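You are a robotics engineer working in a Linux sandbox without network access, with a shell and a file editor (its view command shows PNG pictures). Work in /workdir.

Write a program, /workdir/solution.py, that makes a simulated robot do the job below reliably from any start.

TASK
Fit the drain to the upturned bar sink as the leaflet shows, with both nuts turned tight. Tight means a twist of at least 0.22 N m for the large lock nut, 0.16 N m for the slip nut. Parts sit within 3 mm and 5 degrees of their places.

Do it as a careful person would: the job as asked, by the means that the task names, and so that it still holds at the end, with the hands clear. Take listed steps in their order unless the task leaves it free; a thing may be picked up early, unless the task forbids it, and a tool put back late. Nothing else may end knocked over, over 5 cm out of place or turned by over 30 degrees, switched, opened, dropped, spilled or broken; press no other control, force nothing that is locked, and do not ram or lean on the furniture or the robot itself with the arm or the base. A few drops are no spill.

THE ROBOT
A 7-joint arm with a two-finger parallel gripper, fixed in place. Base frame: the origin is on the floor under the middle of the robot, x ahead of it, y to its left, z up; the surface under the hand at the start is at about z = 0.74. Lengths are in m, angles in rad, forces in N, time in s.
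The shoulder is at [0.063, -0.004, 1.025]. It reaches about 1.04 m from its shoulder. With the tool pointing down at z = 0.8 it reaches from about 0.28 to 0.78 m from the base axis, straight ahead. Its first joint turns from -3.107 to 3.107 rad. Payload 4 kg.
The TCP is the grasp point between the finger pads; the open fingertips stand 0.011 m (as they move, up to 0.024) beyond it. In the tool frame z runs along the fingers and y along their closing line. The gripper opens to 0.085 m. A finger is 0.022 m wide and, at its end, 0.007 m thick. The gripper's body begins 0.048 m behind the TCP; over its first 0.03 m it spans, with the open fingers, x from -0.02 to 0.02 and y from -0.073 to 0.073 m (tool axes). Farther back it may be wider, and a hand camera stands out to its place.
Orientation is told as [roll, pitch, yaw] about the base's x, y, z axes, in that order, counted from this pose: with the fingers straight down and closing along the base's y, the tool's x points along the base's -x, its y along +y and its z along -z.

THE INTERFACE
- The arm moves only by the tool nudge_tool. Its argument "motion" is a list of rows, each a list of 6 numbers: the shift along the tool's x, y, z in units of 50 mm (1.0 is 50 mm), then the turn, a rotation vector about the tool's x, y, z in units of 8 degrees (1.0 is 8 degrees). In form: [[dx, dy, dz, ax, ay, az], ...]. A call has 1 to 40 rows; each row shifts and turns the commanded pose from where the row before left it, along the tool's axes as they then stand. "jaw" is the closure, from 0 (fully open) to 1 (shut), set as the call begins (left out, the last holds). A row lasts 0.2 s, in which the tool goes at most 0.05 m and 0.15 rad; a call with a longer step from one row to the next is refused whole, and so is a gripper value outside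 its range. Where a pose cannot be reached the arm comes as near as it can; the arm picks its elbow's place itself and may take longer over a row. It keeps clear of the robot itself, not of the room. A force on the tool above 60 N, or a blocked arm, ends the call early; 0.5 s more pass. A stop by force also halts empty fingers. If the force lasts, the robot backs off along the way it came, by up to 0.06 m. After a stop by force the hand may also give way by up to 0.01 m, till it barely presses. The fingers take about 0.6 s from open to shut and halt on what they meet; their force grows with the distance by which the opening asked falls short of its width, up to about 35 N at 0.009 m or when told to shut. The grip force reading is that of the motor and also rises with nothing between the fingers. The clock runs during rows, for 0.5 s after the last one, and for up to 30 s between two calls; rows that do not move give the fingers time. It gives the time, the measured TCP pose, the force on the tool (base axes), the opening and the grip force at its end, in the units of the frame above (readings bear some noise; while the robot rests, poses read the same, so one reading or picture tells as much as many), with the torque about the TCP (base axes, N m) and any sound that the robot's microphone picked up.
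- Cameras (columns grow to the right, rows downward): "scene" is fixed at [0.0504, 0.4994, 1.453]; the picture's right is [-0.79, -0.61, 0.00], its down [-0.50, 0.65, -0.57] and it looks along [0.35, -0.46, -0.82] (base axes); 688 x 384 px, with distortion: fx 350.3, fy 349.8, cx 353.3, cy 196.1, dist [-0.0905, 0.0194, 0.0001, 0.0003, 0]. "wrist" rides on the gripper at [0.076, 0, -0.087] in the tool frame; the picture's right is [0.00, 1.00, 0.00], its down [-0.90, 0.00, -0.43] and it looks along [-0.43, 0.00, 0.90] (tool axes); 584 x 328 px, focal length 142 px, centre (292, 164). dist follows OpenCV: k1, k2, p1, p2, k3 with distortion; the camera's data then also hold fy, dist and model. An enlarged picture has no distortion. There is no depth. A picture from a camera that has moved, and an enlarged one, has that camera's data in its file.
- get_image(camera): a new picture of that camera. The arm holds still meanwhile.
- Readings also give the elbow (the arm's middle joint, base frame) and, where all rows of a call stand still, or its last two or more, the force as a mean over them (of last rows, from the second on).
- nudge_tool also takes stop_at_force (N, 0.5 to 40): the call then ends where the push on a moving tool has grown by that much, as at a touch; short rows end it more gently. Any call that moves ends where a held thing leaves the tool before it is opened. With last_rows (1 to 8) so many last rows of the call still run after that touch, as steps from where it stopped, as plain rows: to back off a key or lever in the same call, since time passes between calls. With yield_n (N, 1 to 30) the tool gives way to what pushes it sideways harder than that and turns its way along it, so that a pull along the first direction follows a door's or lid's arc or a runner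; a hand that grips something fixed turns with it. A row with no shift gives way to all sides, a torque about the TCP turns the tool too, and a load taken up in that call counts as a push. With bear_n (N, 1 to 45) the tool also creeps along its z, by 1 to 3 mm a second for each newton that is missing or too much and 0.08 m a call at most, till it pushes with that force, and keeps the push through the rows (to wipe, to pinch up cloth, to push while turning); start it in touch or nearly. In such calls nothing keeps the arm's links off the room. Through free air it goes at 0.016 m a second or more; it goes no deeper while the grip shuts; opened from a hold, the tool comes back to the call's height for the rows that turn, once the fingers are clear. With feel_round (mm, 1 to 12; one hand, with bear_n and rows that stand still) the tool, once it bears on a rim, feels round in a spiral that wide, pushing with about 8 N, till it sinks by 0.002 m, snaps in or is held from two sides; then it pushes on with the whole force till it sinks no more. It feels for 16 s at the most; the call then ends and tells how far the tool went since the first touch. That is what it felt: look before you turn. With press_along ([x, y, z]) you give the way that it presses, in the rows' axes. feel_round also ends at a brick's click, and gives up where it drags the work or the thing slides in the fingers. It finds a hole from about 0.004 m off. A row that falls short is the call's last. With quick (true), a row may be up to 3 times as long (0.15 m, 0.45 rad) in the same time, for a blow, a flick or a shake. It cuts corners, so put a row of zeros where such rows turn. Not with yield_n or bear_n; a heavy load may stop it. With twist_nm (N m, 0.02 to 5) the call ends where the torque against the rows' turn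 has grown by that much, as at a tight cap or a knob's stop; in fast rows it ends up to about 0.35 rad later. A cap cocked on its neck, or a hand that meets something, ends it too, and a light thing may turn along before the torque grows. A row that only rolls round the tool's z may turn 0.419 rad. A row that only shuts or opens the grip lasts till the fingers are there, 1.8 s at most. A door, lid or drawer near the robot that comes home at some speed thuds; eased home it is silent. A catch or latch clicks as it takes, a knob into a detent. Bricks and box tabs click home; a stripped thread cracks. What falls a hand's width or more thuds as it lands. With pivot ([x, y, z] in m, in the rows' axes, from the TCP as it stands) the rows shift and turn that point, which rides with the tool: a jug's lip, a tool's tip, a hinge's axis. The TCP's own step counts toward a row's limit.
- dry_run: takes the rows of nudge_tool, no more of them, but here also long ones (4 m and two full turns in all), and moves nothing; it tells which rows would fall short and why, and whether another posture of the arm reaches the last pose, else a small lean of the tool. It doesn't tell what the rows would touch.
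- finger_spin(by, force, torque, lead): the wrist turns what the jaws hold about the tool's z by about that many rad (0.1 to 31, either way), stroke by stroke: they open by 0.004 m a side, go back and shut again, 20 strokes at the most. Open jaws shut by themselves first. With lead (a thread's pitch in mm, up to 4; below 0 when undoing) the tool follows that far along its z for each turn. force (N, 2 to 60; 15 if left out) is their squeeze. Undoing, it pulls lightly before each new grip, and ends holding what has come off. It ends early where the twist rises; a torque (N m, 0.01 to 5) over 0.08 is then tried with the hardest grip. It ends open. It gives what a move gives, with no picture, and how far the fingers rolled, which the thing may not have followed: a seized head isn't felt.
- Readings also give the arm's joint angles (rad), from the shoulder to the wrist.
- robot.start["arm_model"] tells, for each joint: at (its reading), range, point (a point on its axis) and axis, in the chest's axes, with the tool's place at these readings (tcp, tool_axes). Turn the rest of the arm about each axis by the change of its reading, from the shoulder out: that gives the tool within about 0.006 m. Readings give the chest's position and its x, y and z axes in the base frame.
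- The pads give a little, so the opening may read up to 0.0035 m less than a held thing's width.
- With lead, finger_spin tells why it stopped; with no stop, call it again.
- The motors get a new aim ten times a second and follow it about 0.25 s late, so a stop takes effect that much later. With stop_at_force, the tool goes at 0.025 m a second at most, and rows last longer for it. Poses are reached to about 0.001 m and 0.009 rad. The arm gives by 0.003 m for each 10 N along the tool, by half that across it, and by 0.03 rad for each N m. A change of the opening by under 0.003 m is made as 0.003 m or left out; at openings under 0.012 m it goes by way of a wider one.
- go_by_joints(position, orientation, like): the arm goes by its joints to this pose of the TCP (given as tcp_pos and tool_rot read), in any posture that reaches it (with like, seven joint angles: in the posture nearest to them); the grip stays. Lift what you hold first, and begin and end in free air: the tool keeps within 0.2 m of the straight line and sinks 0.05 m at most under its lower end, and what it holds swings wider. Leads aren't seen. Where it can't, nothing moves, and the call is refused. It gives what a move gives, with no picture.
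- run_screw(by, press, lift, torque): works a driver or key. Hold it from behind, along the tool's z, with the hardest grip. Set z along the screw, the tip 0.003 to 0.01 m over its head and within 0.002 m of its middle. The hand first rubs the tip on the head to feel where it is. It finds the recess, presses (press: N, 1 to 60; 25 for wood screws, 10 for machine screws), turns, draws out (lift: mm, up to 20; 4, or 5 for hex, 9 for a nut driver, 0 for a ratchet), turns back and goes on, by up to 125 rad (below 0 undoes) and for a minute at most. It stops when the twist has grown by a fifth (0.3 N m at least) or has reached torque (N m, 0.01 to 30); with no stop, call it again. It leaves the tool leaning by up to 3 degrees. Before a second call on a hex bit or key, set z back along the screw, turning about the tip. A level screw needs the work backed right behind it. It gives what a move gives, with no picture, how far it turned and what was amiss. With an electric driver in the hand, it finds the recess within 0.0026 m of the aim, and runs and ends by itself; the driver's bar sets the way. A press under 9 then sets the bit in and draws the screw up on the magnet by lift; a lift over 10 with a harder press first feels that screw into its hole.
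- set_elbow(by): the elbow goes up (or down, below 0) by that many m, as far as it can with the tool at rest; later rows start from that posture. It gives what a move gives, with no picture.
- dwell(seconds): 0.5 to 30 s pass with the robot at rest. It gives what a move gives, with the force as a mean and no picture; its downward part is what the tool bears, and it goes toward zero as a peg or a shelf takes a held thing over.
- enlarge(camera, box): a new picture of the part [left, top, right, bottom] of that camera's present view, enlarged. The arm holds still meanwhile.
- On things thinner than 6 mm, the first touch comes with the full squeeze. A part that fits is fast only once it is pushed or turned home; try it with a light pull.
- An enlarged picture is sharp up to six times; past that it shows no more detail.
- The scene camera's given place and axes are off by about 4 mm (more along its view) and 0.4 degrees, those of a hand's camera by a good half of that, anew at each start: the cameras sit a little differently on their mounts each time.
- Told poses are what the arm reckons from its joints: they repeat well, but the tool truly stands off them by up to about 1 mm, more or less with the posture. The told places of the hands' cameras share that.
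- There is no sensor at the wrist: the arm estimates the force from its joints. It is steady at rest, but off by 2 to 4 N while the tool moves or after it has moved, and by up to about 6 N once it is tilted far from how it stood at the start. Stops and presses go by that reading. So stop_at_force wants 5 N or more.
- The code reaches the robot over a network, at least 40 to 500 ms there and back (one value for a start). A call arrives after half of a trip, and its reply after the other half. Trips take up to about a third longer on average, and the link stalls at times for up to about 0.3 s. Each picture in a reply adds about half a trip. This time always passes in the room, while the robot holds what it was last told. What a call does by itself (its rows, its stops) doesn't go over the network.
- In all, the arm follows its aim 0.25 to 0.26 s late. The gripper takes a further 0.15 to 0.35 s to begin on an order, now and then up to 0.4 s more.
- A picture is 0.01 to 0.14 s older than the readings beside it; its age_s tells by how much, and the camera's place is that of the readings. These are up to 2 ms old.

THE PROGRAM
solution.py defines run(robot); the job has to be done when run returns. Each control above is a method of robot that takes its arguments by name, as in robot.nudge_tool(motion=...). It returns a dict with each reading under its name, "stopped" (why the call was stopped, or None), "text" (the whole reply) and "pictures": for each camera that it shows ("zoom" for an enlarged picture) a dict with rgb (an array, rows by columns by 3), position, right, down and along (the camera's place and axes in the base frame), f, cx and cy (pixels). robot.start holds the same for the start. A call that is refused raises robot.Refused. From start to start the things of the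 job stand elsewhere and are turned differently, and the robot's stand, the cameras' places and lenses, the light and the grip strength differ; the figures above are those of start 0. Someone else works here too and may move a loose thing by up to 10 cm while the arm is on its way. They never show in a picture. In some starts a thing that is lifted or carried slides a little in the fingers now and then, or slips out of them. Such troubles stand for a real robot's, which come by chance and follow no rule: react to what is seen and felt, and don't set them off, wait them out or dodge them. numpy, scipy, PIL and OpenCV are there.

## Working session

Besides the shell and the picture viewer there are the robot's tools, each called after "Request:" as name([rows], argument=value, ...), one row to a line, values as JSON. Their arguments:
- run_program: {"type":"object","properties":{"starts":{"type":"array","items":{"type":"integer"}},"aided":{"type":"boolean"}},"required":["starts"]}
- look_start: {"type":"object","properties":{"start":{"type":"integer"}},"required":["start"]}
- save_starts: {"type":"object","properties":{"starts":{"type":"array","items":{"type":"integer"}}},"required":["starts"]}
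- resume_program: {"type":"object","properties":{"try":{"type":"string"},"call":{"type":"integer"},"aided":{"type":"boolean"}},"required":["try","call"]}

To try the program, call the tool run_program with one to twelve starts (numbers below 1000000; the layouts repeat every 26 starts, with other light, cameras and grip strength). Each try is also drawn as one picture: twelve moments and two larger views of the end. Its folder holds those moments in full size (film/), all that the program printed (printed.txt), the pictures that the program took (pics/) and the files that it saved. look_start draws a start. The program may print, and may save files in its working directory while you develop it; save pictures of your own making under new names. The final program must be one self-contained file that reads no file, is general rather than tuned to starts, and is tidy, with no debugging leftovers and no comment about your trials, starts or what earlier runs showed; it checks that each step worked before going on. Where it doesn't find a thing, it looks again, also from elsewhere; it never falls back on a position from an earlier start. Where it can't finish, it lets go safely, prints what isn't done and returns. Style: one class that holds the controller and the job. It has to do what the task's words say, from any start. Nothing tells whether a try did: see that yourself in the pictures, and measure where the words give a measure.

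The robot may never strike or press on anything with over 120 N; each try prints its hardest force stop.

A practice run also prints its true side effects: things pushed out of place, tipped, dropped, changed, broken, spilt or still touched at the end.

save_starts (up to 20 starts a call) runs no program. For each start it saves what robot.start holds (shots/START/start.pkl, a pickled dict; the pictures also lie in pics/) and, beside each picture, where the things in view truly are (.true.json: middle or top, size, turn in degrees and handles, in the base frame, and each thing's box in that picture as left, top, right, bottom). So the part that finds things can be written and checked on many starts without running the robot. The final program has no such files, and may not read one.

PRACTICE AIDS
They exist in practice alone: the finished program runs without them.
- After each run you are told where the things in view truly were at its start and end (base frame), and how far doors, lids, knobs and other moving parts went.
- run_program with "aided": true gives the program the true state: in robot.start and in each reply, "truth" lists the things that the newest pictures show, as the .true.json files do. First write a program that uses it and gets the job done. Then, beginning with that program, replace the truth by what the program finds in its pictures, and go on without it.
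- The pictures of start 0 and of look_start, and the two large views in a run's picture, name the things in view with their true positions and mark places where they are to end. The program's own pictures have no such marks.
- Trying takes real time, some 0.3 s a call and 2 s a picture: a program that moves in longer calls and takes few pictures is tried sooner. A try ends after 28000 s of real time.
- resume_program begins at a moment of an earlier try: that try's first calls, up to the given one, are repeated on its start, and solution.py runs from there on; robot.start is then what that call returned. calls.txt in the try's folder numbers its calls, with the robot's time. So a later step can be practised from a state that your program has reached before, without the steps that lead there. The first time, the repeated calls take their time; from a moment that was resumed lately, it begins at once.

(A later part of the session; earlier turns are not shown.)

Request:
run_program(starts=[114,122,133,134,135,136,138,139,141,142,129,130], aided=true)

```text
start 114: the program ran to its end; ended at 611 s after 291 calls; force stops 0; side effects: none; picture: runs/050_start114/film.png
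truly, at the start (base frame, m): rubber gasket middle [0.735, -0.015, 0.764], turned 90.0 degrees; fiber ring middle [0.645, -0.015, 0.763], turned 90.0 degrees; collared washer middle [0.552, 0.472, 0.761], turned 107.0 degrees; flanged tailpiece middle [0.555, 0.415, 0.791], turned 90.0 degrees; large lock nut middle [0.569, 0.017, 0.76], turned -176.0 degrees; slip nut middle [0.712, 0.413, 0.761], turned 84.0 degrees; leaflet middle [0.368, 0.212, 0.873], turned 90.0 degrees; upturned bar sink middle [0.645, 0.2, 0.822], turned 90.0 degrees; sink drain board middle [0.645, 0.2, 0.752], turned 90.0 degrees
truly, at the end (base frame, m): rubber gasket middle [0.646, 0.2, 0.856], turned 106.0 degrees; fiber ring middle [0.644, 0.2, 0.859], turned -116.0 degrees; collared washer middle [0.552, 0.472, 0.761], turned 107.0 degrees; flanged tailpiece middle [0.555, 0.415, 0.791], turned 90.0 degrees; large lock nut middle [0.569, 0.017, 0.76], turned -176.0 degrees; slip nut middle [0.712, 0.413, 0.761], turned 84.0 degrees; upturned bar sink middle [0.645, 0.2, 0.822], turned 90.0 degrees; sink drain board middle [0.645, 0.2, 0.752], turned 90.0 degrees; leaflet middle [0.368, 0.212, 0.873], turned 90.0 degrees
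Trouble with the rubber gasket: dropped.
fitted rubber gasket
Trouble with the fiber ring: the fiber ring is not seen in the fingers.
Trouble with the fiber ring: dropped.
Trouble with the fiber ring: the hand cannot get at the fiber ring.
Trouble with the fiber ring: the fiber ring is not seen in the fingers.
Trouble with the fiber ring: the hand cannot get at the fiber ring.
Trouble with the fiber ring: the fingers did not get the fiber ring.
fitted fiber ring

start 122: the program ran to its end; ended at 433 s after 202 calls; force stops 0; side effects: none; picture: runs/050_start122/film.png
truly, at the start (base frame, m): rubber gasket middle [0.735, -0.115, 0.764], turned 90.0 degrees; fiber ring middle [0.645, -0.115, 0.763], turned 90.0 degrees; collared washer middle [0.673, 0.321, 0.761], turned -83.0 degrees; flanged tailpiece middle [0.562, 0.282, 0.791], turned -91.0 degrees; large lock nut middle [0.555, -0.115, 0.76], turned 90.0 degrees; slip nut middle [0.535, 0.388, 0.761], turned 38.0 degrees; leaflet middle [0.375, 0.026, 0.873], turned 91.0 degrees; upturned bar sink middle [0.645, 0.1, 0.822], turned 90.0 degrees; sink drain board middle [0.645, 0.1, 0.752], turned 90.0 degrees
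truly, at the end (base frame, m): rubber gasket middle [0.645, 0.099, 0.856], turned 100.0 degrees; fiber ring middle [0.625, -0.031, 0.763], turned 120.0 degrees; collared washer middle [0.673, 0.321, 0.761], turned -82.0 degrees; flanged tailpiece middle [0.562, 0.282, 0.791], turned -91.0 degrees; large lock nut middle [0.555, -0.115, 0.76], turned 90.0 degrees; slip nut middle [0.535, 0.388, 0.761], turned 38.0 degrees; upturned bar sink middle [0.645, 0.1, 0.822], turned 90.0 degrees; leaflet middle [0.375, 0.026, 0.873], turned 91.0 degrees; sink drain board middle [0.645, 0.1, 0.752], turned 90.0 degrees
Trouble with the rubber gasket: dropped.
fitted rubber gasket
Trouble with the fiber ring: dropped.
Trouble with the fiber ring: the hand cannot get at the fiber ring.
Trouble with the fiber ring: the hand cannot get at the fiber ring.
Trouble with the fiber ring: the hand cannot get at the fiber ring.
Trouble with the fiber ring: the hand cannot get at the fiber ring.
Trouble with the fiber ring: the hand cannot get at the fiber ring.
Trouble with the fiber ring: the hand cannot get at the fiber ring.
Trouble with the fiber ring: the hand cannot get at the fiber ring.
Trouble with the fiber ring: the hand cannot get at the fiber ring.
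ERR the fiber ring could not be fitted

start 133: the program ran to its end; ended at 292 s after 156 calls; force stops 0; side effects: none; picture: runs/050_start133/film.png
truly, at the start (base frame, m): rubber gasket middle [0.565, 0.015, 0.764], turned -90.0 degrees; fiber ring middle [0.655, 0.015, 0.763], turned -90.0 degrees; collared washer middle [0.575, -0.388, 0.761], turned -54.0 degrees; flanged tailpiece middle [0.678, -0.375, 0.791], turned 165.0 degrees; large lock nut middle [0.745, 0.015, 0.76], turned -90.0 degrees; slip nut middle [0.618, -0.484, 0.761], turned -24.0 degrees; upturned bar sink middle [0.655, -0.2, 0.822], turned -90.0 degrees
truly, at the end (base frame, m): rubber gasket middle [0.655, -0.199, 0.856], turned -77.0 degrees; fiber ring middle [0.655, -0.2, 0.859], turned 167.0 degrees; collared washer middle [0.575, -0.388, 0.761], turned -54.0 degrees; flanged tailpiece middle [0.678, -0.375, 0.791], turned 165.0 degrees; large lock nut middle [0.745, 0.015, 0.76], turned -90.0 degrees; slip nut middle [0.618, -0.484, 0.761], turned -24.0 degrees; upturned bar sink middle [0.655, -0.2, 0.822], turned -90.0 degrees; sink drain board middle [0.655, -0.2, 0.752], turned -90.0 degrees; leaflet middle [0.93, -0.2, 0.873], turned -90.0 degrees
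Trouble with the rubber gasket: dropped.
fitted rubber gasket
Trouble with the fiber ring: dropped.
fitted fiber ring

start 134: the program ran to its end; ended at 305 s after 167 calls; force stops 0; side effects: none; picture: runs/050_start134/film.png
truly, at the start (base frame, m): rubber gasket middle [0.515, -0.085, 0.764], turned -90.0 degrees; fiber ring middle [0.605, -0.085, 0.763], turned -90.0 degrees; collared washer middle [0.484, -0.478, 0.761], turned -28.0 degrees; flanged tailpiece middle [0.695, -0.515, 0.791], turned -90.0 degrees; large lock nut middle [0.695, -0.085, 0.76], turned -90.0 degrees; slip nut middle [0.591, -0.488, 0.761], turned -108.0 degrees; upturned bar sink middle [0.605, -0.3, 0.822], turned -90.0 degrees; sink drain board middle [0.605, -0.3, 0.752], turned -90.0 degrees
truly, at the end (base frame, m): rubber gasket middle [0.604, -0.3, 0.856], turned -120.0 degrees; fiber ring middle [0.604, -0.301, 0.859], turned 106.0 degrees; collared washer middle [0.484, -0.478, 0.761], turned -28.0 degrees; flanged tailpiece middle [0.695, -0.515, 0.791], turned -90.0 degrees; large lock nut middle [0.695, -0.085, 0.76], turned -90.0 degrees; slip nut middle [0.591, -0.488, 0.761], turned -108.0 degrees; upturned bar sink middle [0.605, -0.3, 0.822], turned -90.0 degrees; sink drain board middle [0.605, -0.3, 0.752], turned -90.0 degrees; leaflet middle [0.869, -0.3, 0.873], turned -89.0 degrees
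Trouble with the rubber gasket: dropped.
fitted rubber gasket
Trouble with the fiber ring: dropped.
fitted fiber ring

start 135: the program ran to its end; ended at 751 s after 295 calls; force stops 0; side effects: none; picture: runs/050_start135/film.png
truly, at the start (base frame, m): rubber gasket middle [0.735, -0.115, 0.764], turned 90.0 degrees; fiber ring middle [0.645, -0.115, 0.763], turned 90.0 degrees; collared washer middle [0.577, 0.358, 0.761], turned -99.0 degrees; flanged tailpiece middle [0.568, 0.272, 0.791], turned 44.0 degrees; large lock nut middle [0.555, -0.115, 0.76], turned 90.0 degrees; slip nut middle [0.672, 0.386, 0.761], turned -85.0 degrees; leaflet middle [0.379, 0.112, 0.873], turned 92.0 degrees; upturned bar sink middle [0.645, 0.1, 0.822], turned 90.0 degrees
truly, at the end (base frame, m): rubber gasket middle [0.649, 0.105, 0.856], turned -170.0 degrees; fiber ring middle [0.606, 0.048, 0.855], turned 178.0 degrees; collared washer middle [0.579, 0.361, 0.761], turned -98.0 degrees; flanged tailpiece middle [0.57, 0.275, 0.791], turned 44.0 degrees; large lock nut middle [0.557, -0.112, 0.76], turned 90.0 degrees; slip nut middle [0.674, 0.389, 0.761], turned -85.0 degrees; upturned bar sink middle [0.649, 0.104, 0.822], turned 90.0 degrees; sink drain board middle [0.647, 0.103, 0.752], turned 90.0 degrees; leaflet middle [0.379, 0.112, 0.873], turned 92.0 degrees
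Trouble with the rubber gasket: dropped.
fitted rubber gasket
Trouble with the fiber ring: dropped.
Trouble with the fiber ring: the fiber ring has shifted.
Trouble with the fiber ring: stopped in row 3: the held thing left the tool; the commanded pose is now the measured one.
Trouble with the fiber ring: stopped in row 10: the held thing left the tool; the commanded pose is now the measured one.
Trouble with the fiber ring: the hand cannot get at the fiber ring.
Trouble with the fiber ring: the hand cannot get at the fiber ring.
Trouble with the fiber ring: the hand cannot get at the fiber ring.
Trouble with the fiber ring: the hand cannot get at the fiber ring.
Trouble with the fiber ring: the hand cannot get at the fiber ring.
ERR the fiber ring could not be fitted

start 136: the program ran to its end; ended at 277 s after 156 calls; force stops 0; side effects: none; picture: runs/050_start136/film.png
truly, at the start (base frame, m): rubber gasket middle [0.515, 0.015, 0.764], turned -90.0 degrees; fiber ring middle [0.605, 0.015, 0.763], turned -90.0 degrees; collared washer middle [0.514, -0.469, 0.761], turned 116.0 degrees; flanged tailpiece middle [0.73, -0.377, 0.791], turned -114.0 degrees; large lock nut middle [0.695, 0.015, 0.76], turned -90.0 degrees; slip nut middle [0.596, -0.374, 0.761], turned -164.0 degrees; upturned bar sink middle [0.605, -0.2, 0.822], turned -90.0 degrees; sink drain board middle [0.605, -0.2, 0.752], turned -90.0 degrees
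truly, at the end (base frame, m): rubber gasket middle [0.604, -0.201, 0.856], turned -104.0 degrees; fiber ring middle [0.605, -0.2, 0.859], turned 167.0 degrees; collared washer middle [0.514, -0.469, 0.761], turned 116.0 degrees; flanged tailpiece middle [0.73, -0.377, 0.791], turned -114.0 degrees; large lock nut middle [0.695, 0.015, 0.76], turned -90.0 degrees; slip nut middle [0.596, -0.374, 0.761], turned -164.0 degrees; upturned bar sink middle [0.605, -0.2, 0.822], turned -90.0 degrees; sink drain board middle [0.605, -0.2, 0.752], turned -90.0 degrees; leaflet middle [0.875, -0.168, 0.873], turned -91.0 degrees
Trouble with the rubber gasket: dropped.
fitted rubber gasket
Trouble with the fiber ring: dropped.
fitted fiber ring

start 138: the program ran to its end; ended at 312 s after 169 calls; force stops 0; side effects: none; picture: runs/050_start138/film.png
truly, at the start (base frame, m): rubber gasket middle [0.565, 0.015, 0.764], turned -90.0 degrees; fiber ring middle [0.655, 0.015, 0.763], turned -90.0 degrees; collared washer middle [0.572, -0.436, 0.761], turned -153.0 degrees; flanged tailpiece middle [0.785, -0.378, 0.791], turned 139.0 degrees; large lock nut middle [0.777, -0.016, 0.76], turned -35.0 degrees; slip nut middle [0.655, -0.415, 0.761], turned -90.0 degrees; upturned bar sink middle [0.655, -0.2, 0.822], turned -90.0 degrees; sink drain board middle [0.655, -0.2, 0.752], turned -90.0 degrees
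truly, at the end (base frame, m): rubber gasket middle [0.654, -0.201, 0.856], turned -148.0 degrees; fiber ring middle [0.655, -0.2, 0.859], turned -26.0 degrees; collared washer middle [0.572, -0.436, 0.761], turned -153.0 degrees; flanged tailpiece middle [0.785, -0.378, 0.791], turned 139.0 degrees; large lock nut middle [0.777, -0.016, 0.76], turned -35.0 degrees; slip nut middle [0.655, -0.415, 0.761], turned -90.0 degrees; upturned bar sink middle [0.655, -0.2, 0.822], turned -90.0 degrees; sink drain board middle [0.655, -0.2, 0.752], turned -90.0 degrees; leaflet middle [0.932, -0.208, 0.873], turned -91.0 degrees
Trouble with the rubber gasket: dropped.
fitted rubber gasket
Trouble with the fiber ring: dropped.
fitted fiber ring

start 139: the program ran to its end; ended at 302 s after 156 calls; force stops 0; side effects: none; picture: runs/050_start139/film.png
truly, at the start (base frame, m): rubber gasket middle [0.515, 0.065, 0.764], turned -90.0 degrees; fiber ring middle [0.605, 0.065, 0.763], turned -90.0 degrees; collared washer middle [0.496, -0.316, 0.761], turned -52.0 degrees; flanged tailpiece middle [0.732, -0.36, 0.791], turned -115.0 degrees; large lock nut middle [0.74, 0.049, 0.76], turned 1.0 degrees; slip nut middle [0.652, -0.373, 0.761], turned 2.0 degrees; upturned bar sink middle [0.605, -0.15, 0.822], turned -90.0 degrees
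truly, at the end (base frame, m): rubber gasket middle [0.605, -0.15, 0.856], turned -4.0 degrees; fiber ring middle [0.605, -0.15, 0.859], turned 170.0 degrees; collared washer middle [0.496, -0.316, 0.761], turned -52.0 degrees; flanged tailpiece middle [0.732, -0.36, 0.791], turned -115.0 degrees; large lock nut middle [0.74, 0.049, 0.76], turned 1.0 degrees; slip nut middle [0.652, -0.373, 0.761], turned 2.0 degrees; upturned bar sink middle [0.605, -0.15, 0.822], turned -90.0 degrees; sink drain board middle [0.605, -0.15, 0.752], turned -90.0 degrees; leaflet middle [0.881, -0.174, 0.873], turned -90.0 degrees
Trouble with the rubber gasket: dropped.
fitted rubber gasket
Trouble with the fiber ring: dropped.
fitted fiber ring

start 141: the program ran to its end; ended at 286 s after 155 calls; force stops 0; side effects: none; picture: runs/050_start141/film.png
truly, at the start (base frame, m): rubber gasket middle [0.515, 0.065, 0.764], turned -90.0 degrees; fiber ring middle [0.605, 0.065, 0.763], turned -90.0 degrees; collared washer middle [0.691, -0.405, 0.761], turned 73.0 degrees; flanged tailpiece middle [0.694, -0.323, 0.791], turned 60.0 degrees; large lock nut middle [0.695, 0.065, 0.76], turned -90.0 degrees; slip nut middle [0.591, -0.408, 0.761], turned 115.0 degrees
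truly, at the end (base frame, m): rubber gasket middle [0.604, -0.15, 0.856], turned -108.0 degrees; fiber ring middle [0.605, -0.15, 0.859], turned 171.0 degrees; collared washer middle [0.691, -0.405, 0.761], turned 73.0 degrees; flanged tailpiece middle [0.694, -0.323, 0.791], turned 60.0 degrees; large lock nut middle [0.695, 0.065, 0.76], turned -90.0 degrees; slip nut middle [0.591, -0.408, 0.761], turned 115.0 degrees; upturned bar sink middle [0.605, -0.15, 0.822], turned -90.0 degrees; sink drain board middle [0.605, -0.15, 0.752], turned -90.0 degrees; leaflet middle [0.884, -0.201, 0.873], turned -91.0 degrees
Trouble with the rubber gasket: dropped.
fitted rubber gasket
Trouble with the fiber ring: dropped.
fitted fiber ring

start 142: the program ran to its end; ended at 293 s after 155 calls; force stops 0; side effects: none; picture: runs/050_start142/film.png
truly, at the start (base frame, m): rubber gasket middle [0.515, -0.035, 0.764], turned -90.0 degrees; fiber ring middle [0.605, -0.035, 0.763], turned -90.0 degrees; collared washer middle [0.515, -0.465, 0.761], turned -90.0 degrees; flanged tailpiece middle [0.663, -0.443, 0.791], turned 44.0 degrees; large lock nut middle [0.695, -0.035, 0.76], turned -90.0 degrees; slip nut middle [0.595, -0.525, 0.761], turned 71.0 degrees; upturned bar sink middle [0.605, -0.25, 0.822], turned -90.0 degrees; sink drain board middle [0.605, -0.25, 0.752], turned -90.0 degrees
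truly, at the end (base frame, m): rubber gasket middle [0.604, -0.251, 0.856], turned -109.0 degrees; fiber ring middle [0.604, -0.25, 0.859], turned 151.0 degrees; collared washer middle [0.515, -0.465, 0.761], turned -90.0 degrees; flanged tailpiece middle [0.663, -0.443, 0.791], turned 44.0 degrees; large lock nut middle [0.695, -0.035, 0.76], turned -90.0 degrees; slip nut middle [0.595, -0.525, 0.761], turned 71.0 degrees; upturned bar sink middle [0.605, -0.25, 0.822], turned -90.0 degrees; sink drain board middle [0.605, -0.25, 0.752], turned -90.0 degrees; leaflet middle [0.879, -0.257, 0.873], turned -88.0 degrees
Trouble with the rubber gasket: dropped.
fitted rubber gasket
Trouble with the fiber ring: dropped.
fitted fiber ring

start 129: the program ran to its end; ended at 303 s after 156 calls; force stops 0; side effects: none; picture: runs/050_start129/film.png
truly, at the start (base frame, m): rubber gasket middle [0.515, 0.265, 0.764], turned -90.0 degrees; fiber ring middle [0.605, 0.265, 0.763], turned -90.0 degrees; collared washer middle [0.519, -0.114, 0.761], turned 3.0 degrees; flanged tailpiece middle [0.663, -0.118, 0.791], turned -92.0 degrees; large lock nut middle [0.708, 0.237, 0.76], turned 102.0 degrees; slip nut middle [0.59, -0.187, 0.761], turned 35.0 degrees; upturned bar sink middle [0.605, 0.05, 0.822], turned -90.0 degrees; scrap tray middle [0.6, -0.395, 0.753], turned -90.0 degrees
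truly, at the end (base frame, m): rubber gasket middle [0.605, 0.049, 0.856], turned -92.0 degrees; fiber ring middle [0.605, 0.049, 0.859], turned 47.0 degrees; collared washer middle [0.519, -0.114, 0.761], turned 3.0 degrees; flanged tailpiece middle [0.663, -0.118, 0.791], turned -92.0 degrees; large lock nut middle [0.708, 0.237, 0.76], turned 102.0 degrees; slip nut middle [0.59, -0.187, 0.761], turned 35.0 degrees; upturned bar sink middle [0.605, 0.05, 0.822], turned -90.0 degrees; sink drain board middle [0.605, 0.05, 0.752], turned -90.0 degrees; leaflet middle [0.88, 0.076, 0.873], turned -92.0 degrees
Trouble with the rubber gasket: dropped.
fitted rubber gasket
Trouble with the fiber ring: dropped.
fitted fiber ring

start 130: the program ran to its end; ended at 288 s after 116 calls; force stops 0; side effects: none; picture: runs/050_start130/film.png
truly, at the start (base frame, m): rubber gasket middle [0.685, -0.165, 0.764], turned 90.0 degrees; fiber ring middle [0.595, -0.165, 0.763], turned 90.0 degrees; collared washer middle [0.7, 0.213, 0.761], turned -73.0 degrees; flanged tailpiece middle [0.505, 0.265, 0.791], turned 90.0 degrees; large lock nut middle [0.507, -0.129, 0.76], turned 68.0 degrees; slip nut middle [0.672, 0.289, 0.761], turned -45.0 degrees; leaflet middle [0.323, 0.038, 0.873], turned 90.0 degrees
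truly, at the end (base frame, m): rubber gasket middle [0.565, 0.041, 0.877], turned 99.0 degrees; fiber ring middle [0.595, -0.165, 0.763], turned 90.0 degrees; collared washer middle [0.7, 0.213, 0.761], turned -73.0 degrees; flanged tailpiece middle [0.505, 0.265, 0.791], turned 90.0 degrees; large lock nut middle [0.507, -0.129, 0.76], turned 68.0 degrees; slip nut middle [0.672, 0.289, 0.761], turned -45.0 degrees; upturned bar sink middle [0.595, 0.05, 0.822], turned 90.0 degrees; sink drain board middle [0.595, 0.05, 0.752], turned 90.0 degrees; leaflet middle [0.323, 0.038, 0.873], turned 90.0 degrees
Trouble with the rubber gasket: dropped.
Trouble with the rubber gasket: the rubber gasket is no longer where it was.
Trouble with the rubber gasket: the rubber gasket is no longer where it was.
Trouble with the rubber gasket: out of reach.
Trouble with the rubber gasket: out of reach.
Trouble with the rubber gasket: out of reach.
Trouble with the rubber gasket: out of reach.
Trouble with the rubber gasket: out of reach.
Trouble with the rubber gasket: out of reach.
ERR the rubber gasket could not be fitted
```

```bash
cd /workdir && diff -r src tmp/src_v3 && echo same; cat build.sh; ./build.sh && wc -l solution.py && python3 -m py_compile solution.py && awk 'length>120' solution.py | head
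```

```text
same
cd /workdir; cat src/head.py src/parts.py src/moving.py src/vision.py src/room.py src/job.py > core.py
if [ "$1" = dev ]; then cat core.py src/dev.py > solution.py; else cp core.py solution.py; fi
python3 -m py_compile solution.py
907 solution.py
        for centre, axis, radius, half in [*cylinders, *((*pose, part.radius, part.height / 2) for part, pose in things)]:
```

```bash
cd /workdir && cat src/head.py src/parts.py src/moving.py
```

```text
"""Fit the drain to the upturned bar sink: gasket, fiber ring, lock nut, washer, tailpiece, slip nut.

Every part is a solid of revolution, and is measured by fitting its edges to pictures from the
hand's camera. A part's pose is (centre, axis); the tool's is (position, axes as columns).
"""
from types import SimpleNamespace

import cv2
import numpy as np
from scipy.spatial.transform import Rotation

MM = 0.001
UP = np.array([0.0, 0.0, 1.0])


def unit(v):
    return v / np.linalg.norm(v, axis=-1, keepdims=True)


def turn(vector):
    return Rotation.from_rotvec(vector).as_matrix()


def tilt(start, end):
    """The shortest rotation that takes one unit vector to another."""
    normal = np.cross(start, end)
    sine = np.linalg.norm(normal)
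    return turn(normal / max(sine, 1e-9) * np.arctan2(sine, start @ end))


def slant(axis):
    """A unit vector's angle from the vertical, in degrees."""
    return np.degrees(np.arccos(np.clip(axis[2], -1, 1)))


def leaning(degrees, count):
    """Unit vectors that lean from the vertical by these angles, each toward so many sides."""
    return [turn(side * UP) @ turn([0, np.radians(angle), 0]) @ UP
            for angle in degrees for side in np.arange(count if angle else 1) * 2 * np.pi / count]


def wrap(angle):
    return (angle + np.pi) % (2 * np.pi) - np.pi


def grid(*axes):
    return np.stack(np.meshgrid(*axes), -1).reshape(-1, len(axes))


def span(half, step):
    count = int(round(half / step))
    return np.arange(-count, count + 1) * step


def attitude(heading, lean=0.0):
    """Tool axes with the camera's side toward the heading and the fingers leaning that way."""
    return turn(heading * UP) @ turn([0, -lean, 0]) @ np.diag([1.0, -1.0, -1.0])


def bearing(point):
    return np.arctan2(point[1] - SHOULDER[1], point[0] - SHOULDER[0])


def heading_of(R):
    """The heading of tool axes, told from the fingers' closing line."""
    return np.arctan2(R[0, 1], -R[1, 1])


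def turned_part(name, profile, **traits):
    """A solid of revolution from its (radius, height) corners in mm, listed anticlockwise."""
    corners = np.array(profile, float)
    height = corners[:, 1].max()
    corners[:, 1] -= height / 2
    ahead = unit(np.roll(corners, -1, 0) - corners)
    normals = np.stack([ahead[:, 1], -ahead[:, 0]], 1)
    outward = unit(normals + np.roll(normals, 1, 0))
    section = np.zeros((1200, 500), np.uint8)
    cv2.fillPoly(section, [np.round(corners * 10 + [0, 600]).astype(np.int32)], 1)
    rims = corners[:, 0] > 0
    return SimpleNamespace(name=name, corners=corners[rims] * MM, outward=outward[rims], section=section > 0,
                           face=corners[corners[:, 1] == height / 2, 0].mean() * MM,
                           height=height * MM, radius=corners[:, 0].max() * MM, **traits)


# The robot.
SHOULDER = np.array([0.06, 0.0, 1.025])
WRIST_TO_TCP = 0.309
WRIST_REACH = 0.725
CAMERA_AT = np.array([0.076, 0.0, -0.087])
CAMERA_AXES = np.array([[0, 1, 0], [-0.9026, 0, -0.4305], [-0.4305, 0, 0.9026]])
CAMERA_PLUMB = 0.445  # the lean at which the hand's camera looks straight down
SIGHT_STEPS = 0.3 * MM + 0.09 * np.linspace(0, 1, 48) ** 2

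# Heights of the table, the board on it and the sink on that, and a height at which the hand clears them all.
TABLE = 0.74
BOARD = TABLE + 0.014
SINK = BOARD + 0.1
TRAVEL = SINK + 0.17
RAIL = 8 * MM
BOARD_HALF = np.array([0.29, 0.145])
WING = 0.225  # from the drain to the middle of either end of the board, where the parts lie
PITCH = 2 * MM
TIGHT = 0.45  # N m: twice what the lock nut needs, as the reading is noisy
WIND_UP = 0.018  # rad: the arm gives by that much under such a twist
STROKE = 1.5  # how far the hand swings to either side as it turns a nut

# For each part, in mm: the heights above its foot at which the fingertips may end (best first), the height
# at which the pads bear, its width there, how much narrower the jaws are asked to go, and the heights above
# the sink at which its foot first meets the assembly and at which it is home. To count as seen, it has to
# show at least a share of its outline, and the tint that tells it from parts of like shape.
DRAIN = turned_part(
    "drain", [(0, 0), (23, 0), (23, 19), (21.8, 22), (19, 22.5), (19, 35), (17.8, 37), (13.4, 37), (13.4, 22), (0, 22)],
    least=0.5)
GASKET = turned_part(
    "rubber gasket",
    [(24.3, 0), (28.8, 0), (29.5, 0.7), (29.5, 3.2), (28.8, 4), (24.3, 4), (23.5, 3.1), (23.6, 0.7)],
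    tips=(-4, -2, -0.5), bears=2, width=8, squeeze=2, meets=37, home=0,
    least=0.36, tint=lambda r, g, b: max(r, g, b) < 0.7 and r - b < 0.4)
FIBER_RING = turned_part(
    "fiber ring", [(23.8, 0), (29, 0), (29.45, 1.4), (29.35, 2), (23.5, 2), (23.6, 0.4)],
    tips=(-6.5, -4, -2), bears=1, width=58.8, squeeze=3, meets=22, home=4,
    least=0.45, tint=lambda r, g, b: r > 1.55 * g)
LOCK_NUT = turned_part(
    "lock nut", [(24.5, 0), (28.6, 0), (28.5, 12), (24.5, 12), (23.5, 11), (23.5, 1)],
    tips=(2, 4, 6), bears=7, width=57, squeeze=9, meets=22, home=5.7,
    least=0.52, tint=lambda r, g, b: 0.4 < r < 1.55 * g and b < 0.97 * g)
WASHER = turned_part(
    "collared washer", [(10.3, 0), (12, 0), (13.1, 1.2), (13.1, 6), (18, 6), (18.55, 6.6), (18.55, 7.4), (18, 8),
                        (13.1, 8), (13.1, 12.8), (12, 14), (10.3, 14)],
    tips=(3.5, 5), bears=7, width=36.8, squeeze=9, meets=37, home=31,
    least=0.45, tint=lambda r, g, b: b > 1.2 * r)
TAILPIECE = turned_part(
    "tailpiece", [(13.4, 0), (18.4, 0), (18.5, 1.7), (16, 2), (16, 75), (13.4, 75)],
    tips=(40, 50), bears=55, width=31, squeeze=9, meets=45, home=39,
    least=0.5, tint=lambda r, g, b: 0.45 * r < b < 2.2 * r)
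SLIP_NUT = turned_part(
    "slip nut", [(20.5, 0), (23.7, 0), (23.5, 14.3), (22.85, 15), (16.4, 15), (16.4, 12.5), (19.5, 12.5), (19.5, 1)],
    tips=(3.5, 5.5, 7.5), bears=9, width=47.6, squeeze=9, meets=114, home=28.5,
    least=0.52, tint=lambda r, g, b: 0.45 * r < b < 2.2 * r)
ORDER = (GASKET, FIBER_RING, LOCK_NUT, WASHER, TAILPIECE, SLIP_NUT)
RINGS, NUTS = (GASKET, FIBER_RING), (LOCK_NUT, SLIP_NUT)


class DrainFitter:
    """The controller and the job. A step that goes wrong raises RuntimeError."""

    def __init__(self, robot):
        self.robot = robot
        self.mishaps = RuntimeError, robot.Refused
        self.note(robot.start)
        self.aim = self.p, self.R
        self.mount = np.zeros(6)  # the camera's shift and turn from its told place, in tool axes
        self.middle = None        # the point on the floor under the drain
        self.board_axes = None
        self.loose = {}           # name: (part, pose) for things that lie about
        self.fixtures = []        # blocks, rails and peg on the board: (centre, axis, radius, half length)
        self.fitted = []          # (part, pose) for the drain and what sits on it
        self.held = None

    # ---------------------------------------------------------------- moving

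    def note(self, reply):
        self.p = np.array(reply["tcp_pos"])
        self.R = Rotation.from_euler("xyz", reply["tool_rot"]).as_matrix() @ np.diag([-1.0, 1.0, -1.0])
        self.gap = reply["grip_width"]
        self.force, self.moment = np.array(reply["force"]), np.array(reply["moment"])
        return reply

    def send(self, poses, **options):
        """Go through tool poses, one a row. Gives the reason for an early stop, or None.

        The robot rounds each row to 0.1 mm and 0.01 degrees, so the next row makes up what was lost.
        """
        for first in range(0, len(poses), 40):
            rows, (p, R) = [], self.aim
            for next_p, next_R in poses[first:first + 40]:
                shift = np.round(R.T @ (next_p - p), 4)
                degrees = np.round(Rotation.from_matrix(R.T @ next_R).as_rotvec(degrees=True), 2)
                rows.append([*(shift / 0.05).tolist(), *(degrees / 8).tolist()])
                p, R = p + R @ shift, R @ turn(np.radians(degrees))
            reply = self.note(self.robot.nudge_tool(motion=rows, **options))
            stopped = reply["stopped"] or ("out of reach" if "out of reach" in reply["text"] else None)
            self.aim = (self.p, self.R) if stopped else (p, R)
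            if stopped:
                return stopped
        return None

    @staticmethod
    def reachable(p, R):
        """The position, drawn in toward the shoulder as far as the arm's length demands."""
        wrist = p - WRIST_TO_TCP * R[:, 2] - SHOULDER
        excess = np.hypot(*wrist[:2]) - np.sqrt(max(WRIST_REACH ** 2 - wrist[2] ** 2, 0))
        return p - max(excess, 0) * unit(wrist * [1, 1, 0])

    def path(self, p, R, stride):
        """Poses that ease from the present aim to a new one, turning by way of the outward heading."""
        ends = []
        for position, axes in (self.aim, (p, R)):
            heading = bearing(position) + wrap(heading_of(axes) - bearing(position))
            ends.append((position, heading, turn(-heading * UP) @ axes))
        (p0, h0, R0), (p1, h1, R1) = ends
        rest = Rotation.from_matrix(R0.T @ R1).as_rotvec()
        count = int(max(np.linalg.norm(p1 - p0) / stride, (abs(h1 - h0) + np.linalg.norm(rest)) / 0.085)) + 1
        poses = []
        for share in 0.5 - 0.5 * np.cos(np.arange(1, count + 1) * np.pi / count):
            axes = turn((h0 + share * (h1 - h0)) * UP) @ R0 @ turn(share * rest)
            poses.append((self.reachable(p0 + share * (p1 - p0), axes), axes))
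        return poses

    def move(self, p, R=None, within=5 * MM):
        """Move through free air and come to rest."""
        poses = self.path(p, self.aim[1] if R is None else R, 0.015 if self.held else 0.028)
        stopped = self.send(poses + poses[-1:])
        if stopped not in (None, "out of reach") or np.linalg.norm(self.p - poses[-1][0]) > within:
            raise RuntimeError(stopped or "the arm is held back")

    def feel(self, p, force):
        """Move slowly in a straight line. Tells whether something stood in the way."""
        return bool(self.send(self.path(p, self.aim[1], 1.5 * MM), stop_at_force=force))

    def steer(self, p, R, point, height, steps):
        """Come down to a pose from a height above it, steering out the error of a point of the tool.

        Tells whether the way was free.
        """
        self.move(p + height * UP, R)
        bias = np.zeros(3)
        for above in np.linspace(height, 0, steps + 1)[:-1]:
            bias += 0.7 * (p + above * UP + R @ point - self.p - self.R @ point)
            if self.feel(p + (above - height / steps) * UP + bias, 10):
                return False
        return np.linalg.norm(self.p - p) < 5 * MM

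    def rise(self, height=TRAVEL):
        """Go straight up. Once above everything, the arm may fall a little short."""
        if self.aim[0][2] < height - MM:
            self.move(np.append(self.aim[0][:2], height), within=max(0.01, 0.6 * (height - TRAVEL)))

    def travel(self, p, R, height=TRAVEL):
        """Go up, across and down."""
        self.rise(height)
        self.move(np.append(p[:2], max(p[2], height)), R)
        if p[2] < height:
            self.move(p, R)

    def take_posture(self, toward):
        """Stand the arm elbow up, high over the table, with the camera looking down."""
        self.rise(TRAVEL + 0.1)
        p, R = SHOULDER + turn(toward * UP) @ [0.35, 0, 0.175], attitude(toward, CAMERA_PLUMB)
        angles = Rotation.from_matrix(R @ np.diag([-1.0, 1.0, -1.0])).as_euler("xyz")
        for _ in range(2):
            try:
                reply = self.note(self.robot.go_by_joints(position=p.tolist(), orientation=angles.tolist(),
                                                          like=[float(toward), 0, 0, 1.5, 0, 1.2, 0]))
            except self.robot.Refused:  # no way by the joints from here: go by rows, and try from there
                self.move(p, R)
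            else:
                self.aim = (self.p, self.R) if reply["stopped"] else (p, R)
                return self.move(p, R)

    def jaws(self, opening):
        self.send([self.aim] * 2, jaw=float(np.clip(1 - opening / 0.085, 0, 1)))

    @staticmethod
    def tip(gap):
        """How far the fingertips stand beyond the TCP at an opening."""
        return np.interp(gap / MM, [0, 20, 37, 47, 60, 70, 85], [24.3, 24, 22.8, 21.4, 19.3, 16.8, 11]) * MM
```

```bash
cd /workdir && cat src/vision.py src/room.py
```

```text
    # ---------------------------------------------------------------- seeing

    @staticmethod
    def project(view, points):
        seen = (points - view.eye) @ view.axes.T
        return view.centre + view.f * seen[..., :2] / np.maximum(seen[..., 2:], 0.01)

    @staticmethod
    def sample(image, pixels):
        """Bilinear samples of an image at a 2-d array of pixel positions; zero outside it."""
        return cv2.remap(image, pixels.astype(np.float32), None, cv2.INTER_LINEAR)

    def view_of(self, picture):
        """A picture with its corrected camera, its gradients, and its thin edges as vectors of doubled angle."""
        smooth = cv2.GaussianBlur(picture["rgb"].astype(np.float32), (0, 0), 0.8)
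        gx, gy = (cv2.Sobel(smooth, cv2.CV_32F, *order) / 8 for order in ((1, 0), (0, 1)))
        thin = cv2.Canny((gx * 16).astype(np.int16), (gy * 16).astype(np.int16), 24, 48, L2gradient=True)
        doubled = np.stack([(gx ** 2 - gy ** 2).sum(2), 2 * (gx * gy).sum(2)], -1)
        axes = np.array([picture["right"], picture["down"], picture["along"]])
        return SimpleNamespace(rgb=smooth, gx=gx, gy=gy, lines=unit(doubled + 1e-6) * (thin > 0)[..., None],
                               eye=picture["position"] + self.R @ self.mount[:3],
                               axes=axes @ turn(self.R @ self.mount[3:]).T, f=picture["f"],
                               centre=np.array([picture["cx"], picture["cy"]]), p=self.p, R=self.R, gap=self.gap)

    def look(self, point, half):
        """An enlarged picture that shows half a width around a point."""
        lens = self.robot.start["pictures"]["wrist"]
        seen = CAMERA_AXES @ (self.R.T @ (point - self.p) - CAMERA_AT)
        size = np.array(lens["rgb"].shape[1::-1])
        extent = min(lens["f"] * half / max(seen[2], 0.03), size[1] / 2)
        middle = np.clip(size / 2 + lens["f"] * seen[:2] / max(seen[2], 0.03), extent, size - extent)
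        box = [*np.maximum(middle - extent, 0).tolist(), *np.minimum(middle + extent, size).tolist()]
        return self.view_of(self.robot.enlarge(camera="wrist", box=box)["pictures"]["zoom"])

    @staticmethod
    def within(part, pose, points):
        offset = points - pose[0]
        z = offset @ pose[1]
        r = np.sqrt(np.maximum((offset ** 2).sum(-1) - z ** 2, 0))
        return part.section[np.clip(z * 1e4 + 600.5, 0, 1199).astype(int), np.minimum(r * 1e4 + 0.5, 499).astype(int)]

    def outline(self, view, part, pose, others=(), count=60):
        """Points and tangents of those edges of a part that neither it nor the others hide."""
        centre, axis = pose
        frame = tilt(UP, axis)
        eye = frame.T @ (view.eye - centre)
        index, angle = grid(np.arange(len(part.corners)), np.arange(count) * 2 * np.pi / count).T
        profile = np.hstack([part.corners, part.outward])[index.astype(int)]
        flank = np.zeros(len(angle), bool)
        for (r, low), (same, high) in zip(part.corners, part.corners[1:]):
            if r == same and high - low > 0.03 and np.hypot(*eye[:2]) > 1.3 * r:
                z, side = grid(np.linspace(low, high, count // 2), [-1, 1]).T
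                profile = np.vstack([profile, np.stack([0 * z + r, z, 0 * z + 1, 0 * z], 1)])
                angle = np.append(angle, np.arctan2(eye[1], eye[0]) + side * np.arccos(r / np.hypot(*eye[:2])))
                flank = np.append(flank, side != 0)
        radial = np.stack([np.cos(angle), np.sin(angle), 0 * angle], 1) @ frame.T
        points = centre + profile[:, :1] * radial + profile[:, 1:2] * axis
        tangents = np.where(flank[:, None], axis, np.cross(axis, radial))
        clear = points + 0.2 * MM * (profile[:, 2:3] * radial + profile[:, 3:] * axis)
        rays = clear[:, None] + unit(view.eye - clear)[:, None] * SIGHT_STEPS[:, None]
        hidden = np.any([self.within(*thing, rays).any(1) for thing in [(part, pose), *others]], 0)
        return points[~hidden], tangents[~hidden]

    def in_sight(self, view, points):
        """Which points lie inside the picture and not behind a finger."""
        pixels = self.project(view, points)
        visible = ((pixels > 3) & (pixels < np.array(view.rgb.shape[1::-1]) - 4)).all(1)
        eye, ends = (view.eye - view.p) @ view.R, (points - view.p) @ view.R
        for side in (-1, 1):
            inner = view.gap / 2 - 0.5 * MM
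            box = np.array([[-0.012, side * inner, -0.06], [0.012, side * (inner + 0.012), self.tip(view.gap)]])
            cuts = (box[:, None] - eye) / (ends - eye + 1e-9)
            visible &= cuts.min(0).max(1) > np.minimum(cuts.max(0).min(1), 1)
        return visible

    def normals(self, view, points, tangents):
        along = unit(self.project(view, points + tangents * MM) - self.project(view, points) + 1e-9)
        return along[:, ::-1] * [-1, 1]

    def agreement(self, view, points, tangents, shifts, tolerance):
        """For each shift of an outline, the share of it that lies on picture edges running its way."""
        if len(points) < 20:
            return np.zeros(len(shifts))
        blur = max(0.8, tolerance * view.f / ((points.mean(0) - view.eye) @ view.axes[2]))
        lines = cv2.GaussianBlur(view.lines, (0, 0), blur) * (2.5 * blur)
        nx, ny = self.normals(view, points, tangents).T
        doubled = np.stack([nx ** 2 - ny ** 2, 2 * nx * ny], 1)
        scores = []
        for some in np.array_split(shifts, len(shifts) // 4000 + 1):
            found = self.sample(lines, self.project(view, points + some[:, None]))
            scores.append(np.clip((found * doubled).sum(2), -0.5, 1).mean(1))
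        return np.concatenate(scores)

    def nearest_edges(self, view, points, normals, window):
        """Distance in pixels along each normal to the likeliest picture edge, and whether there is one."""
        steps = np.linspace(-window, window, 25)
        pixels = self.project(view, points)[:, None] + steps[:, None] * normals[:, None]
        gx, gy = self.sample(view.gx, pixels), self.sample(view.gy, pixels)
        across = np.linalg.norm(gx * normals[:, None, :1] + gy * normals[:, None, 1:], axis=2)
        square = across ** 2 > 0.85 * (gx ** 2 + gy ** 2).sum(2)
        before, here, after = across[:, :-2], across[:, 1:-1], across[:, 2:]
        peak = (here >= before) & (here > after) & (here > 2) & square[:, 1:-1]
        merit = peak * np.sqrt(here) * np.exp(-2 * (steps[1:-1] / window) ** 2)
        best = np.arange(len(points)), merit.argmax(1)
        vertex = 0.5 * (before - after)[best] / np.minimum((before - 2 * here + after)[best], -1e-6)
        return steps[1:-1][best[1]] + np.clip(vertex, -0.5, 0.5) * (steps[1] - steps[0]), peak[best]

    def refine(self, view, part, pose, others=(), upright=False):
        """Fit a part's pose to the picture's edges. Gives the pose and how well each point in sight matches."""
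        centre, axis = pose
        pixel = ((centre - view.eye) @ view.axes[2]) / view.f
        stiffness = np.diag([1e4] * 3 + [1e10 if upright else 30.0] * 3)
        for window in (1.5, 1.5, 1.0, 1.0, 0.7, 0.6, 0.6):
            points, tangents = self.outline(view, part, (centre, axis), others, count=90)
            visible = self.in_sight(view, points)
            if visible.sum() < max(30, len(points) / 2):
                return pose, np.zeros(1)
            points, normals = points[visible], self.normals(view, points, tangents)[visible]
            window = max(window * MM / pixel, 2.0)
            miss, found = self.nearest_edges(view, points, normals, window)
            pixels = self.project(view, points)
            slide = np.stack([((self.project(view, points + d) - pixels) * normals).sum(1)
                              for d in np.eye(3) * 1e-5], 1) / 1e-5
            jacobian = np.hstack([slide, np.cross(points - centre, slide)])
            step = np.zeros(6)
            for _ in range(3):
                weighted = jacobian.T * found / (1 + ((miss - jacobian @ step) / (0.25 * window)) ** 2)
                step = np.linalg.solve(weighted @ jacobian + stiffness, weighted @ miss)
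            centre, axis = centre + step[:3], turn(step[3:]) @ axis
        close = np.exp(-((miss - jacobian @ step) / max(1.0, 0.3 * MM / pixel)) ** 2)
        return (centre, axis), found * close

    def locate(self, view, part, guesses, slack, others=(), upright=False):
        """A part's pose within some slack of the best of several guesses, or None if it isn't there."""
        sight = tilt(UP, unit(view.eye - guesses[0][0]))
        shifts = grid(span(slack, 0.7 * MM), span(slack, 0.7 * MM), span(slack, 4 * MM)) @ sight.T
        ranked = []
        for centre, axis in guesses:
            scores = self.agreement(view, *self.outline(view, part, (centre, axis), others, count=36), shifts, 0.5 * MM)
            ranked.append((scores.max(), (centre + shifts[scores.argmax()], axis)))
        ranked.sort(key=lambda entry: -entry[0])
        # A pose that hides most of the outline matches by chance, so the number of points counts too.
        pose, matches = max((self.refine(view, part, guess, others, upright) for _, guess in ranked[:6]),
                            key=lambda fit: fit[1].mean() * np.sqrt(len(fit[1])))
        return pose if matches.mean() > part.least else None

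    def has_tint(self, view, part, pose):
        centre, axis = pose
        ring = np.array(leaning([90], 24)) @ tilt(UP, axis).T
        face = self.sample(view.rgb, self.project(view, centre + part.height / 2 * axis + part.face * ring[None]))
        return part.tint(*(np.median(face[0], 0) + 1) / np.median(view.rgb))

    def search(self, view, part, around, axes=(UP,)):
        """Likely poses of a part that lies anywhere in the surroundings of a place, as (share found, pose)."""
        places, scores, tried = [], [], []
        for axis in axes:
            rest = part.height / 2 * abs(axis[2]) + part.radius * np.hypot(*axis[:2])
            rest += RAIL if part in RINGS else 0
            for tile in around + grid(span(0.16, 0.08), span(0.16, 0.08), [0]):
                spots = tile + grid(span(0.04, 2 * MM), span(0.04, 2 * MM), [0])
                spots[:, 2] = self.support(spots) + rest
                centre = spots[len(spots) // 2]
                outline = self.outline(view, part, (centre, axis), count=20)
                rating = self.agreement(view, *outline, spots - centre, 1.2 * MM)
                best = np.argsort(rating)[-60:]
                places.extend(spots[best])
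                scores.extend(rating[best])
                tried.extend([axis] * len(best))
        places, scores, fits = np.array(places), np.array(scores), []
        for _ in range(8):
            best = scores.argmax()
            scores[np.linalg.norm(places - places[best], axis=1) < 0.012] = -1
            pose, matches = self.refine(view, part, (places[best], tried[best]), upright=len(axes) == 1)
            share = matches.mean()
            if share > part.least and np.linalg.norm(pose[0] - places[best]) < 0.02 and self.has_tint(view, part, pose):
                sight, rest = pose[0] - view.eye, places[best][2] - self.support(places[best])
                for level in (SINK, BOARD, TABLE):
                    centre = view.eye + sight * (level + rest - view.eye[2]) / sight[2]
                    if self.support(centre, 0.012) >= level:
                        break
                fits.append((share, (centre, pose[1])))
        return fits

    def find_board(self, view):
        """The middle and the axes of the likeliest outline of the board with the sink's rim on it."""
        points, tangents = [], []
        for half in (BOARD_HALF, np.array([0.125, 0.125])):
            for along, across in ((0, 1), (1, 0)):
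                for place, side in grid(span(half[along] - 0.02, 0.025), [-1, 1]):
                    points.append(place * np.eye(3)[along] + side * half[across] * np.eye(3)[across])
                    tangents.append(np.eye(3)[along])
        middle, angle = self.p * [1, 1, 0] + 0.15 * self.R[:, 0] * [1, 1, 0], 0.0
        for half, step, swing in ((0.5, 0.008, np.pi / 2), (0.016, 0.002, 0.06)):
            shifts, ranked = grid(span(half, step), span(half, step), [0]), []
            for guess in angle + span(swing, 5 * step):
                axes = turn(guess * UP)
                scores = self.agreement(view, middle + BOARD * UP + points @ axes.T, tangents @ axes.T, shifts, step)
                ranked.append((scores.max(), middle + shifts[scores.argmax()], guess))
            _, middle, angle = max(ranked, key=lambda entry: entry[0])
        return middle, turn(angle * UP)

    # ---------------------------------------------------------------- keeping clear

    def hand(self, gap):
        """The hand as balls (x, y, z, radius) in tool axes."""
        tip, shut = self.tip(gap), 1 - gap / 0.085
        finger = grid(span(0.011, 0.0055), gap / 2 + np.array([0, 0.007]), tip - np.array([0, 0.012, 0.028]), [0])
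        link = np.linspace([0.008, gap / 2 + 0.017, tip - 0.045, 0.012],
                           [0.008, 0.062 - 0.007 * shut, -0.085 + 0.02 * shut, 0.012], 4)
        side = np.vstack([finger, link, link * [-1, 1, 1, 1], [[0.06, 0.035, -0.15, 0.02]]])
        palm = grid(span(0.02, 0.01), span(0.03, 0.01), [-0.048], [0])
        body = grid([0], [0], np.linspace(-0.12, -0.31, 6), [0.046])
        boxes = [[0.085, 0, -0.095, 0.022], [-0.045, 0, -0.108, 0.025]]
        return np.vstack([side, side * [1, -1, 1, 1], palm, body, boxes])

    def on_board(self, points):
        """Distances from the drain along and across the board."""
        return abs((points - self.middle) @ self.board_axes)[..., :2]

    def support(self, points, overhang=0.0):
        """The height of what a thing would lie on at these places, if it may overhang the board so far."""
        flat = self.on_board(points)
        return np.select([(flat < 0.1).all(-1), (flat < BOARD_HALF + overhang).all(-1)], [SINK, BOARD], TABLE)

    @staticmethod
    def from_box(excess):
        """Distance from a convex solid, given by how far points lie beyond each of its bounds."""
        excess = np.stack(excess, -1)
        return np.linalg.norm(np.maximum(excess, 0), axis=-1) + np.minimum(excess.max(-1), 0)

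    def clearance(self, balls, radii, things, cylinders=(), leaflet_sides=(-1, 1)):
        """Least distance of each set of balls from the sink, the leaflet, and the things and cylinders given."""
        flat, z = self.on_board(balls), balls[..., 2]
        distances = [self.from_box([self.from_box([flat[..., 0] - 0.075, flat[..., 1] - 0.075]) - 0.033, z - SINK])]
        for side in leaflet_sides:
            across = side * (balls - self.middle) @ self.board_axes[:, 1]
            distances.append(self.from_box([0.94 * (0.168 - across) + 0.34 * (z - TABLE), z - TABLE - 0.27,
                                            flat[..., 0] - 0.28, across - 0.38]))
        for centre, axis, radius, half in [*cylinders, *((*pose, part.radius, part.height / 2) for part, pose in things)]:
            along = (balls - centre) @ axis
            distances.append(self.from_box([np.linalg.norm(balls - centre - along[..., None] * axis, axis=-1) - radius,
                                            abs(along) - half]))
        return (np.min(distances, 0) - radii).min(-1)

    def plan_grip(self, part, pose, shunned, spare=14):
        """The grip on a lying part that best suits the arm's reach and the room around it.

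        The gasket is pinched by its wall. In a ring's last and shallowest grip the fingertips bear on what
        it lies on; the thin fiber ring would slip under flat tips there, so it is taken with leaning corners.
        """
        centre, axis = pose
        frame, opening = tilt(UP, axis), (part.width + spare) * MM
        beside = (-25.2 * MM, 25.2 * MM) if part is GASKET else (0,)
        choices = grid(span(1.9, 0.1), np.radians(np.arange(0, 51, 5)), np.arange(len(part.tips)), beside)
        shallow = (part in RINGS) & (choices[:, 2] == len(part.tips) - 1)
        by_corner = shallow & (part is FIBER_RING)
        grips = []
        for (swing, lean, level, side), corner in zip(choices, by_corner):
            R = frame @ attitude(bearing(centre) + swing, lean)
            tips = part.tips[int(level)]
            bears = max(part.bears, tips + 1)
            pads = centre + (bears * MM - part.height / 2) * axis + R @ [0.0105 * corner, side, 0]
            grips.append((pads - (self.tip(part.width * MM) - (bears - tips) * MM / np.cos(lean)) * R[:, 2], R))
        p, R = (np.array(column) for column in zip(*grips))
        hand = np.vstack([self.hand(opening), self.hand(part.width * MM)])
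        borne = p + shallow[:, None] * (1.5 - part.tips[-1]) * MM * UP
        balls = borne[:, None] + hand[:, :3] @ R.transpose(0, 2, 1)
        across = (centre - self.middle) @ self.board_axes[:, 1]
        things = [thing for thing in [*self.loose.values(), *self.fitted] if thing[0] is not part]
        room = self.clearance(balls, hand[:, 3], things, self.fixtures,
                              [side for side in (-1, 1) if side * across < 0.16])
        floor = (balls[..., 2] - hand[:, 3] - self.support(balls)).min(1)
        reach = np.linalg.norm(p + 0.04 * UP - WRIST_TO_TCP * R[..., 2] - SHOULDER, axis=1)
        swing, lean, level, _ = choices.T
        cost = (0.3 * swing ** 2 + 4 * lean + level ** 2 + 4 * np.exp(-room / (4 * MM))
                + np.exp((reach - WRIST_REACH) / 0.012)
                + 0.3 * (1 - R[..., 1] @ self.R[:, 1]) + 5 * np.linalg.norm((p - self.p)[:, :2], axis=1))
        for earlier in shunned:
            cost += 0.5 * (abs(R[..., 1] @ earlier[:, 1]) > 0.93)
        cost[(room < MM) | (floor < 0.5 * MM) | (reach > WRIST_REACH) | (by_corner & (lean < 0.3))] = np.inf
        if np.isinf(cost.min()):
            if spare > 6:
                return self.plan_grip(part, pose, shunned, 6)
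            raise RuntimeError(f"the hand cannot get at the {part.name}")
        best = cost.argmin()
        return SimpleNamespace(p=p[best], R=R[best], lean=lean[best], opening=opening)
```

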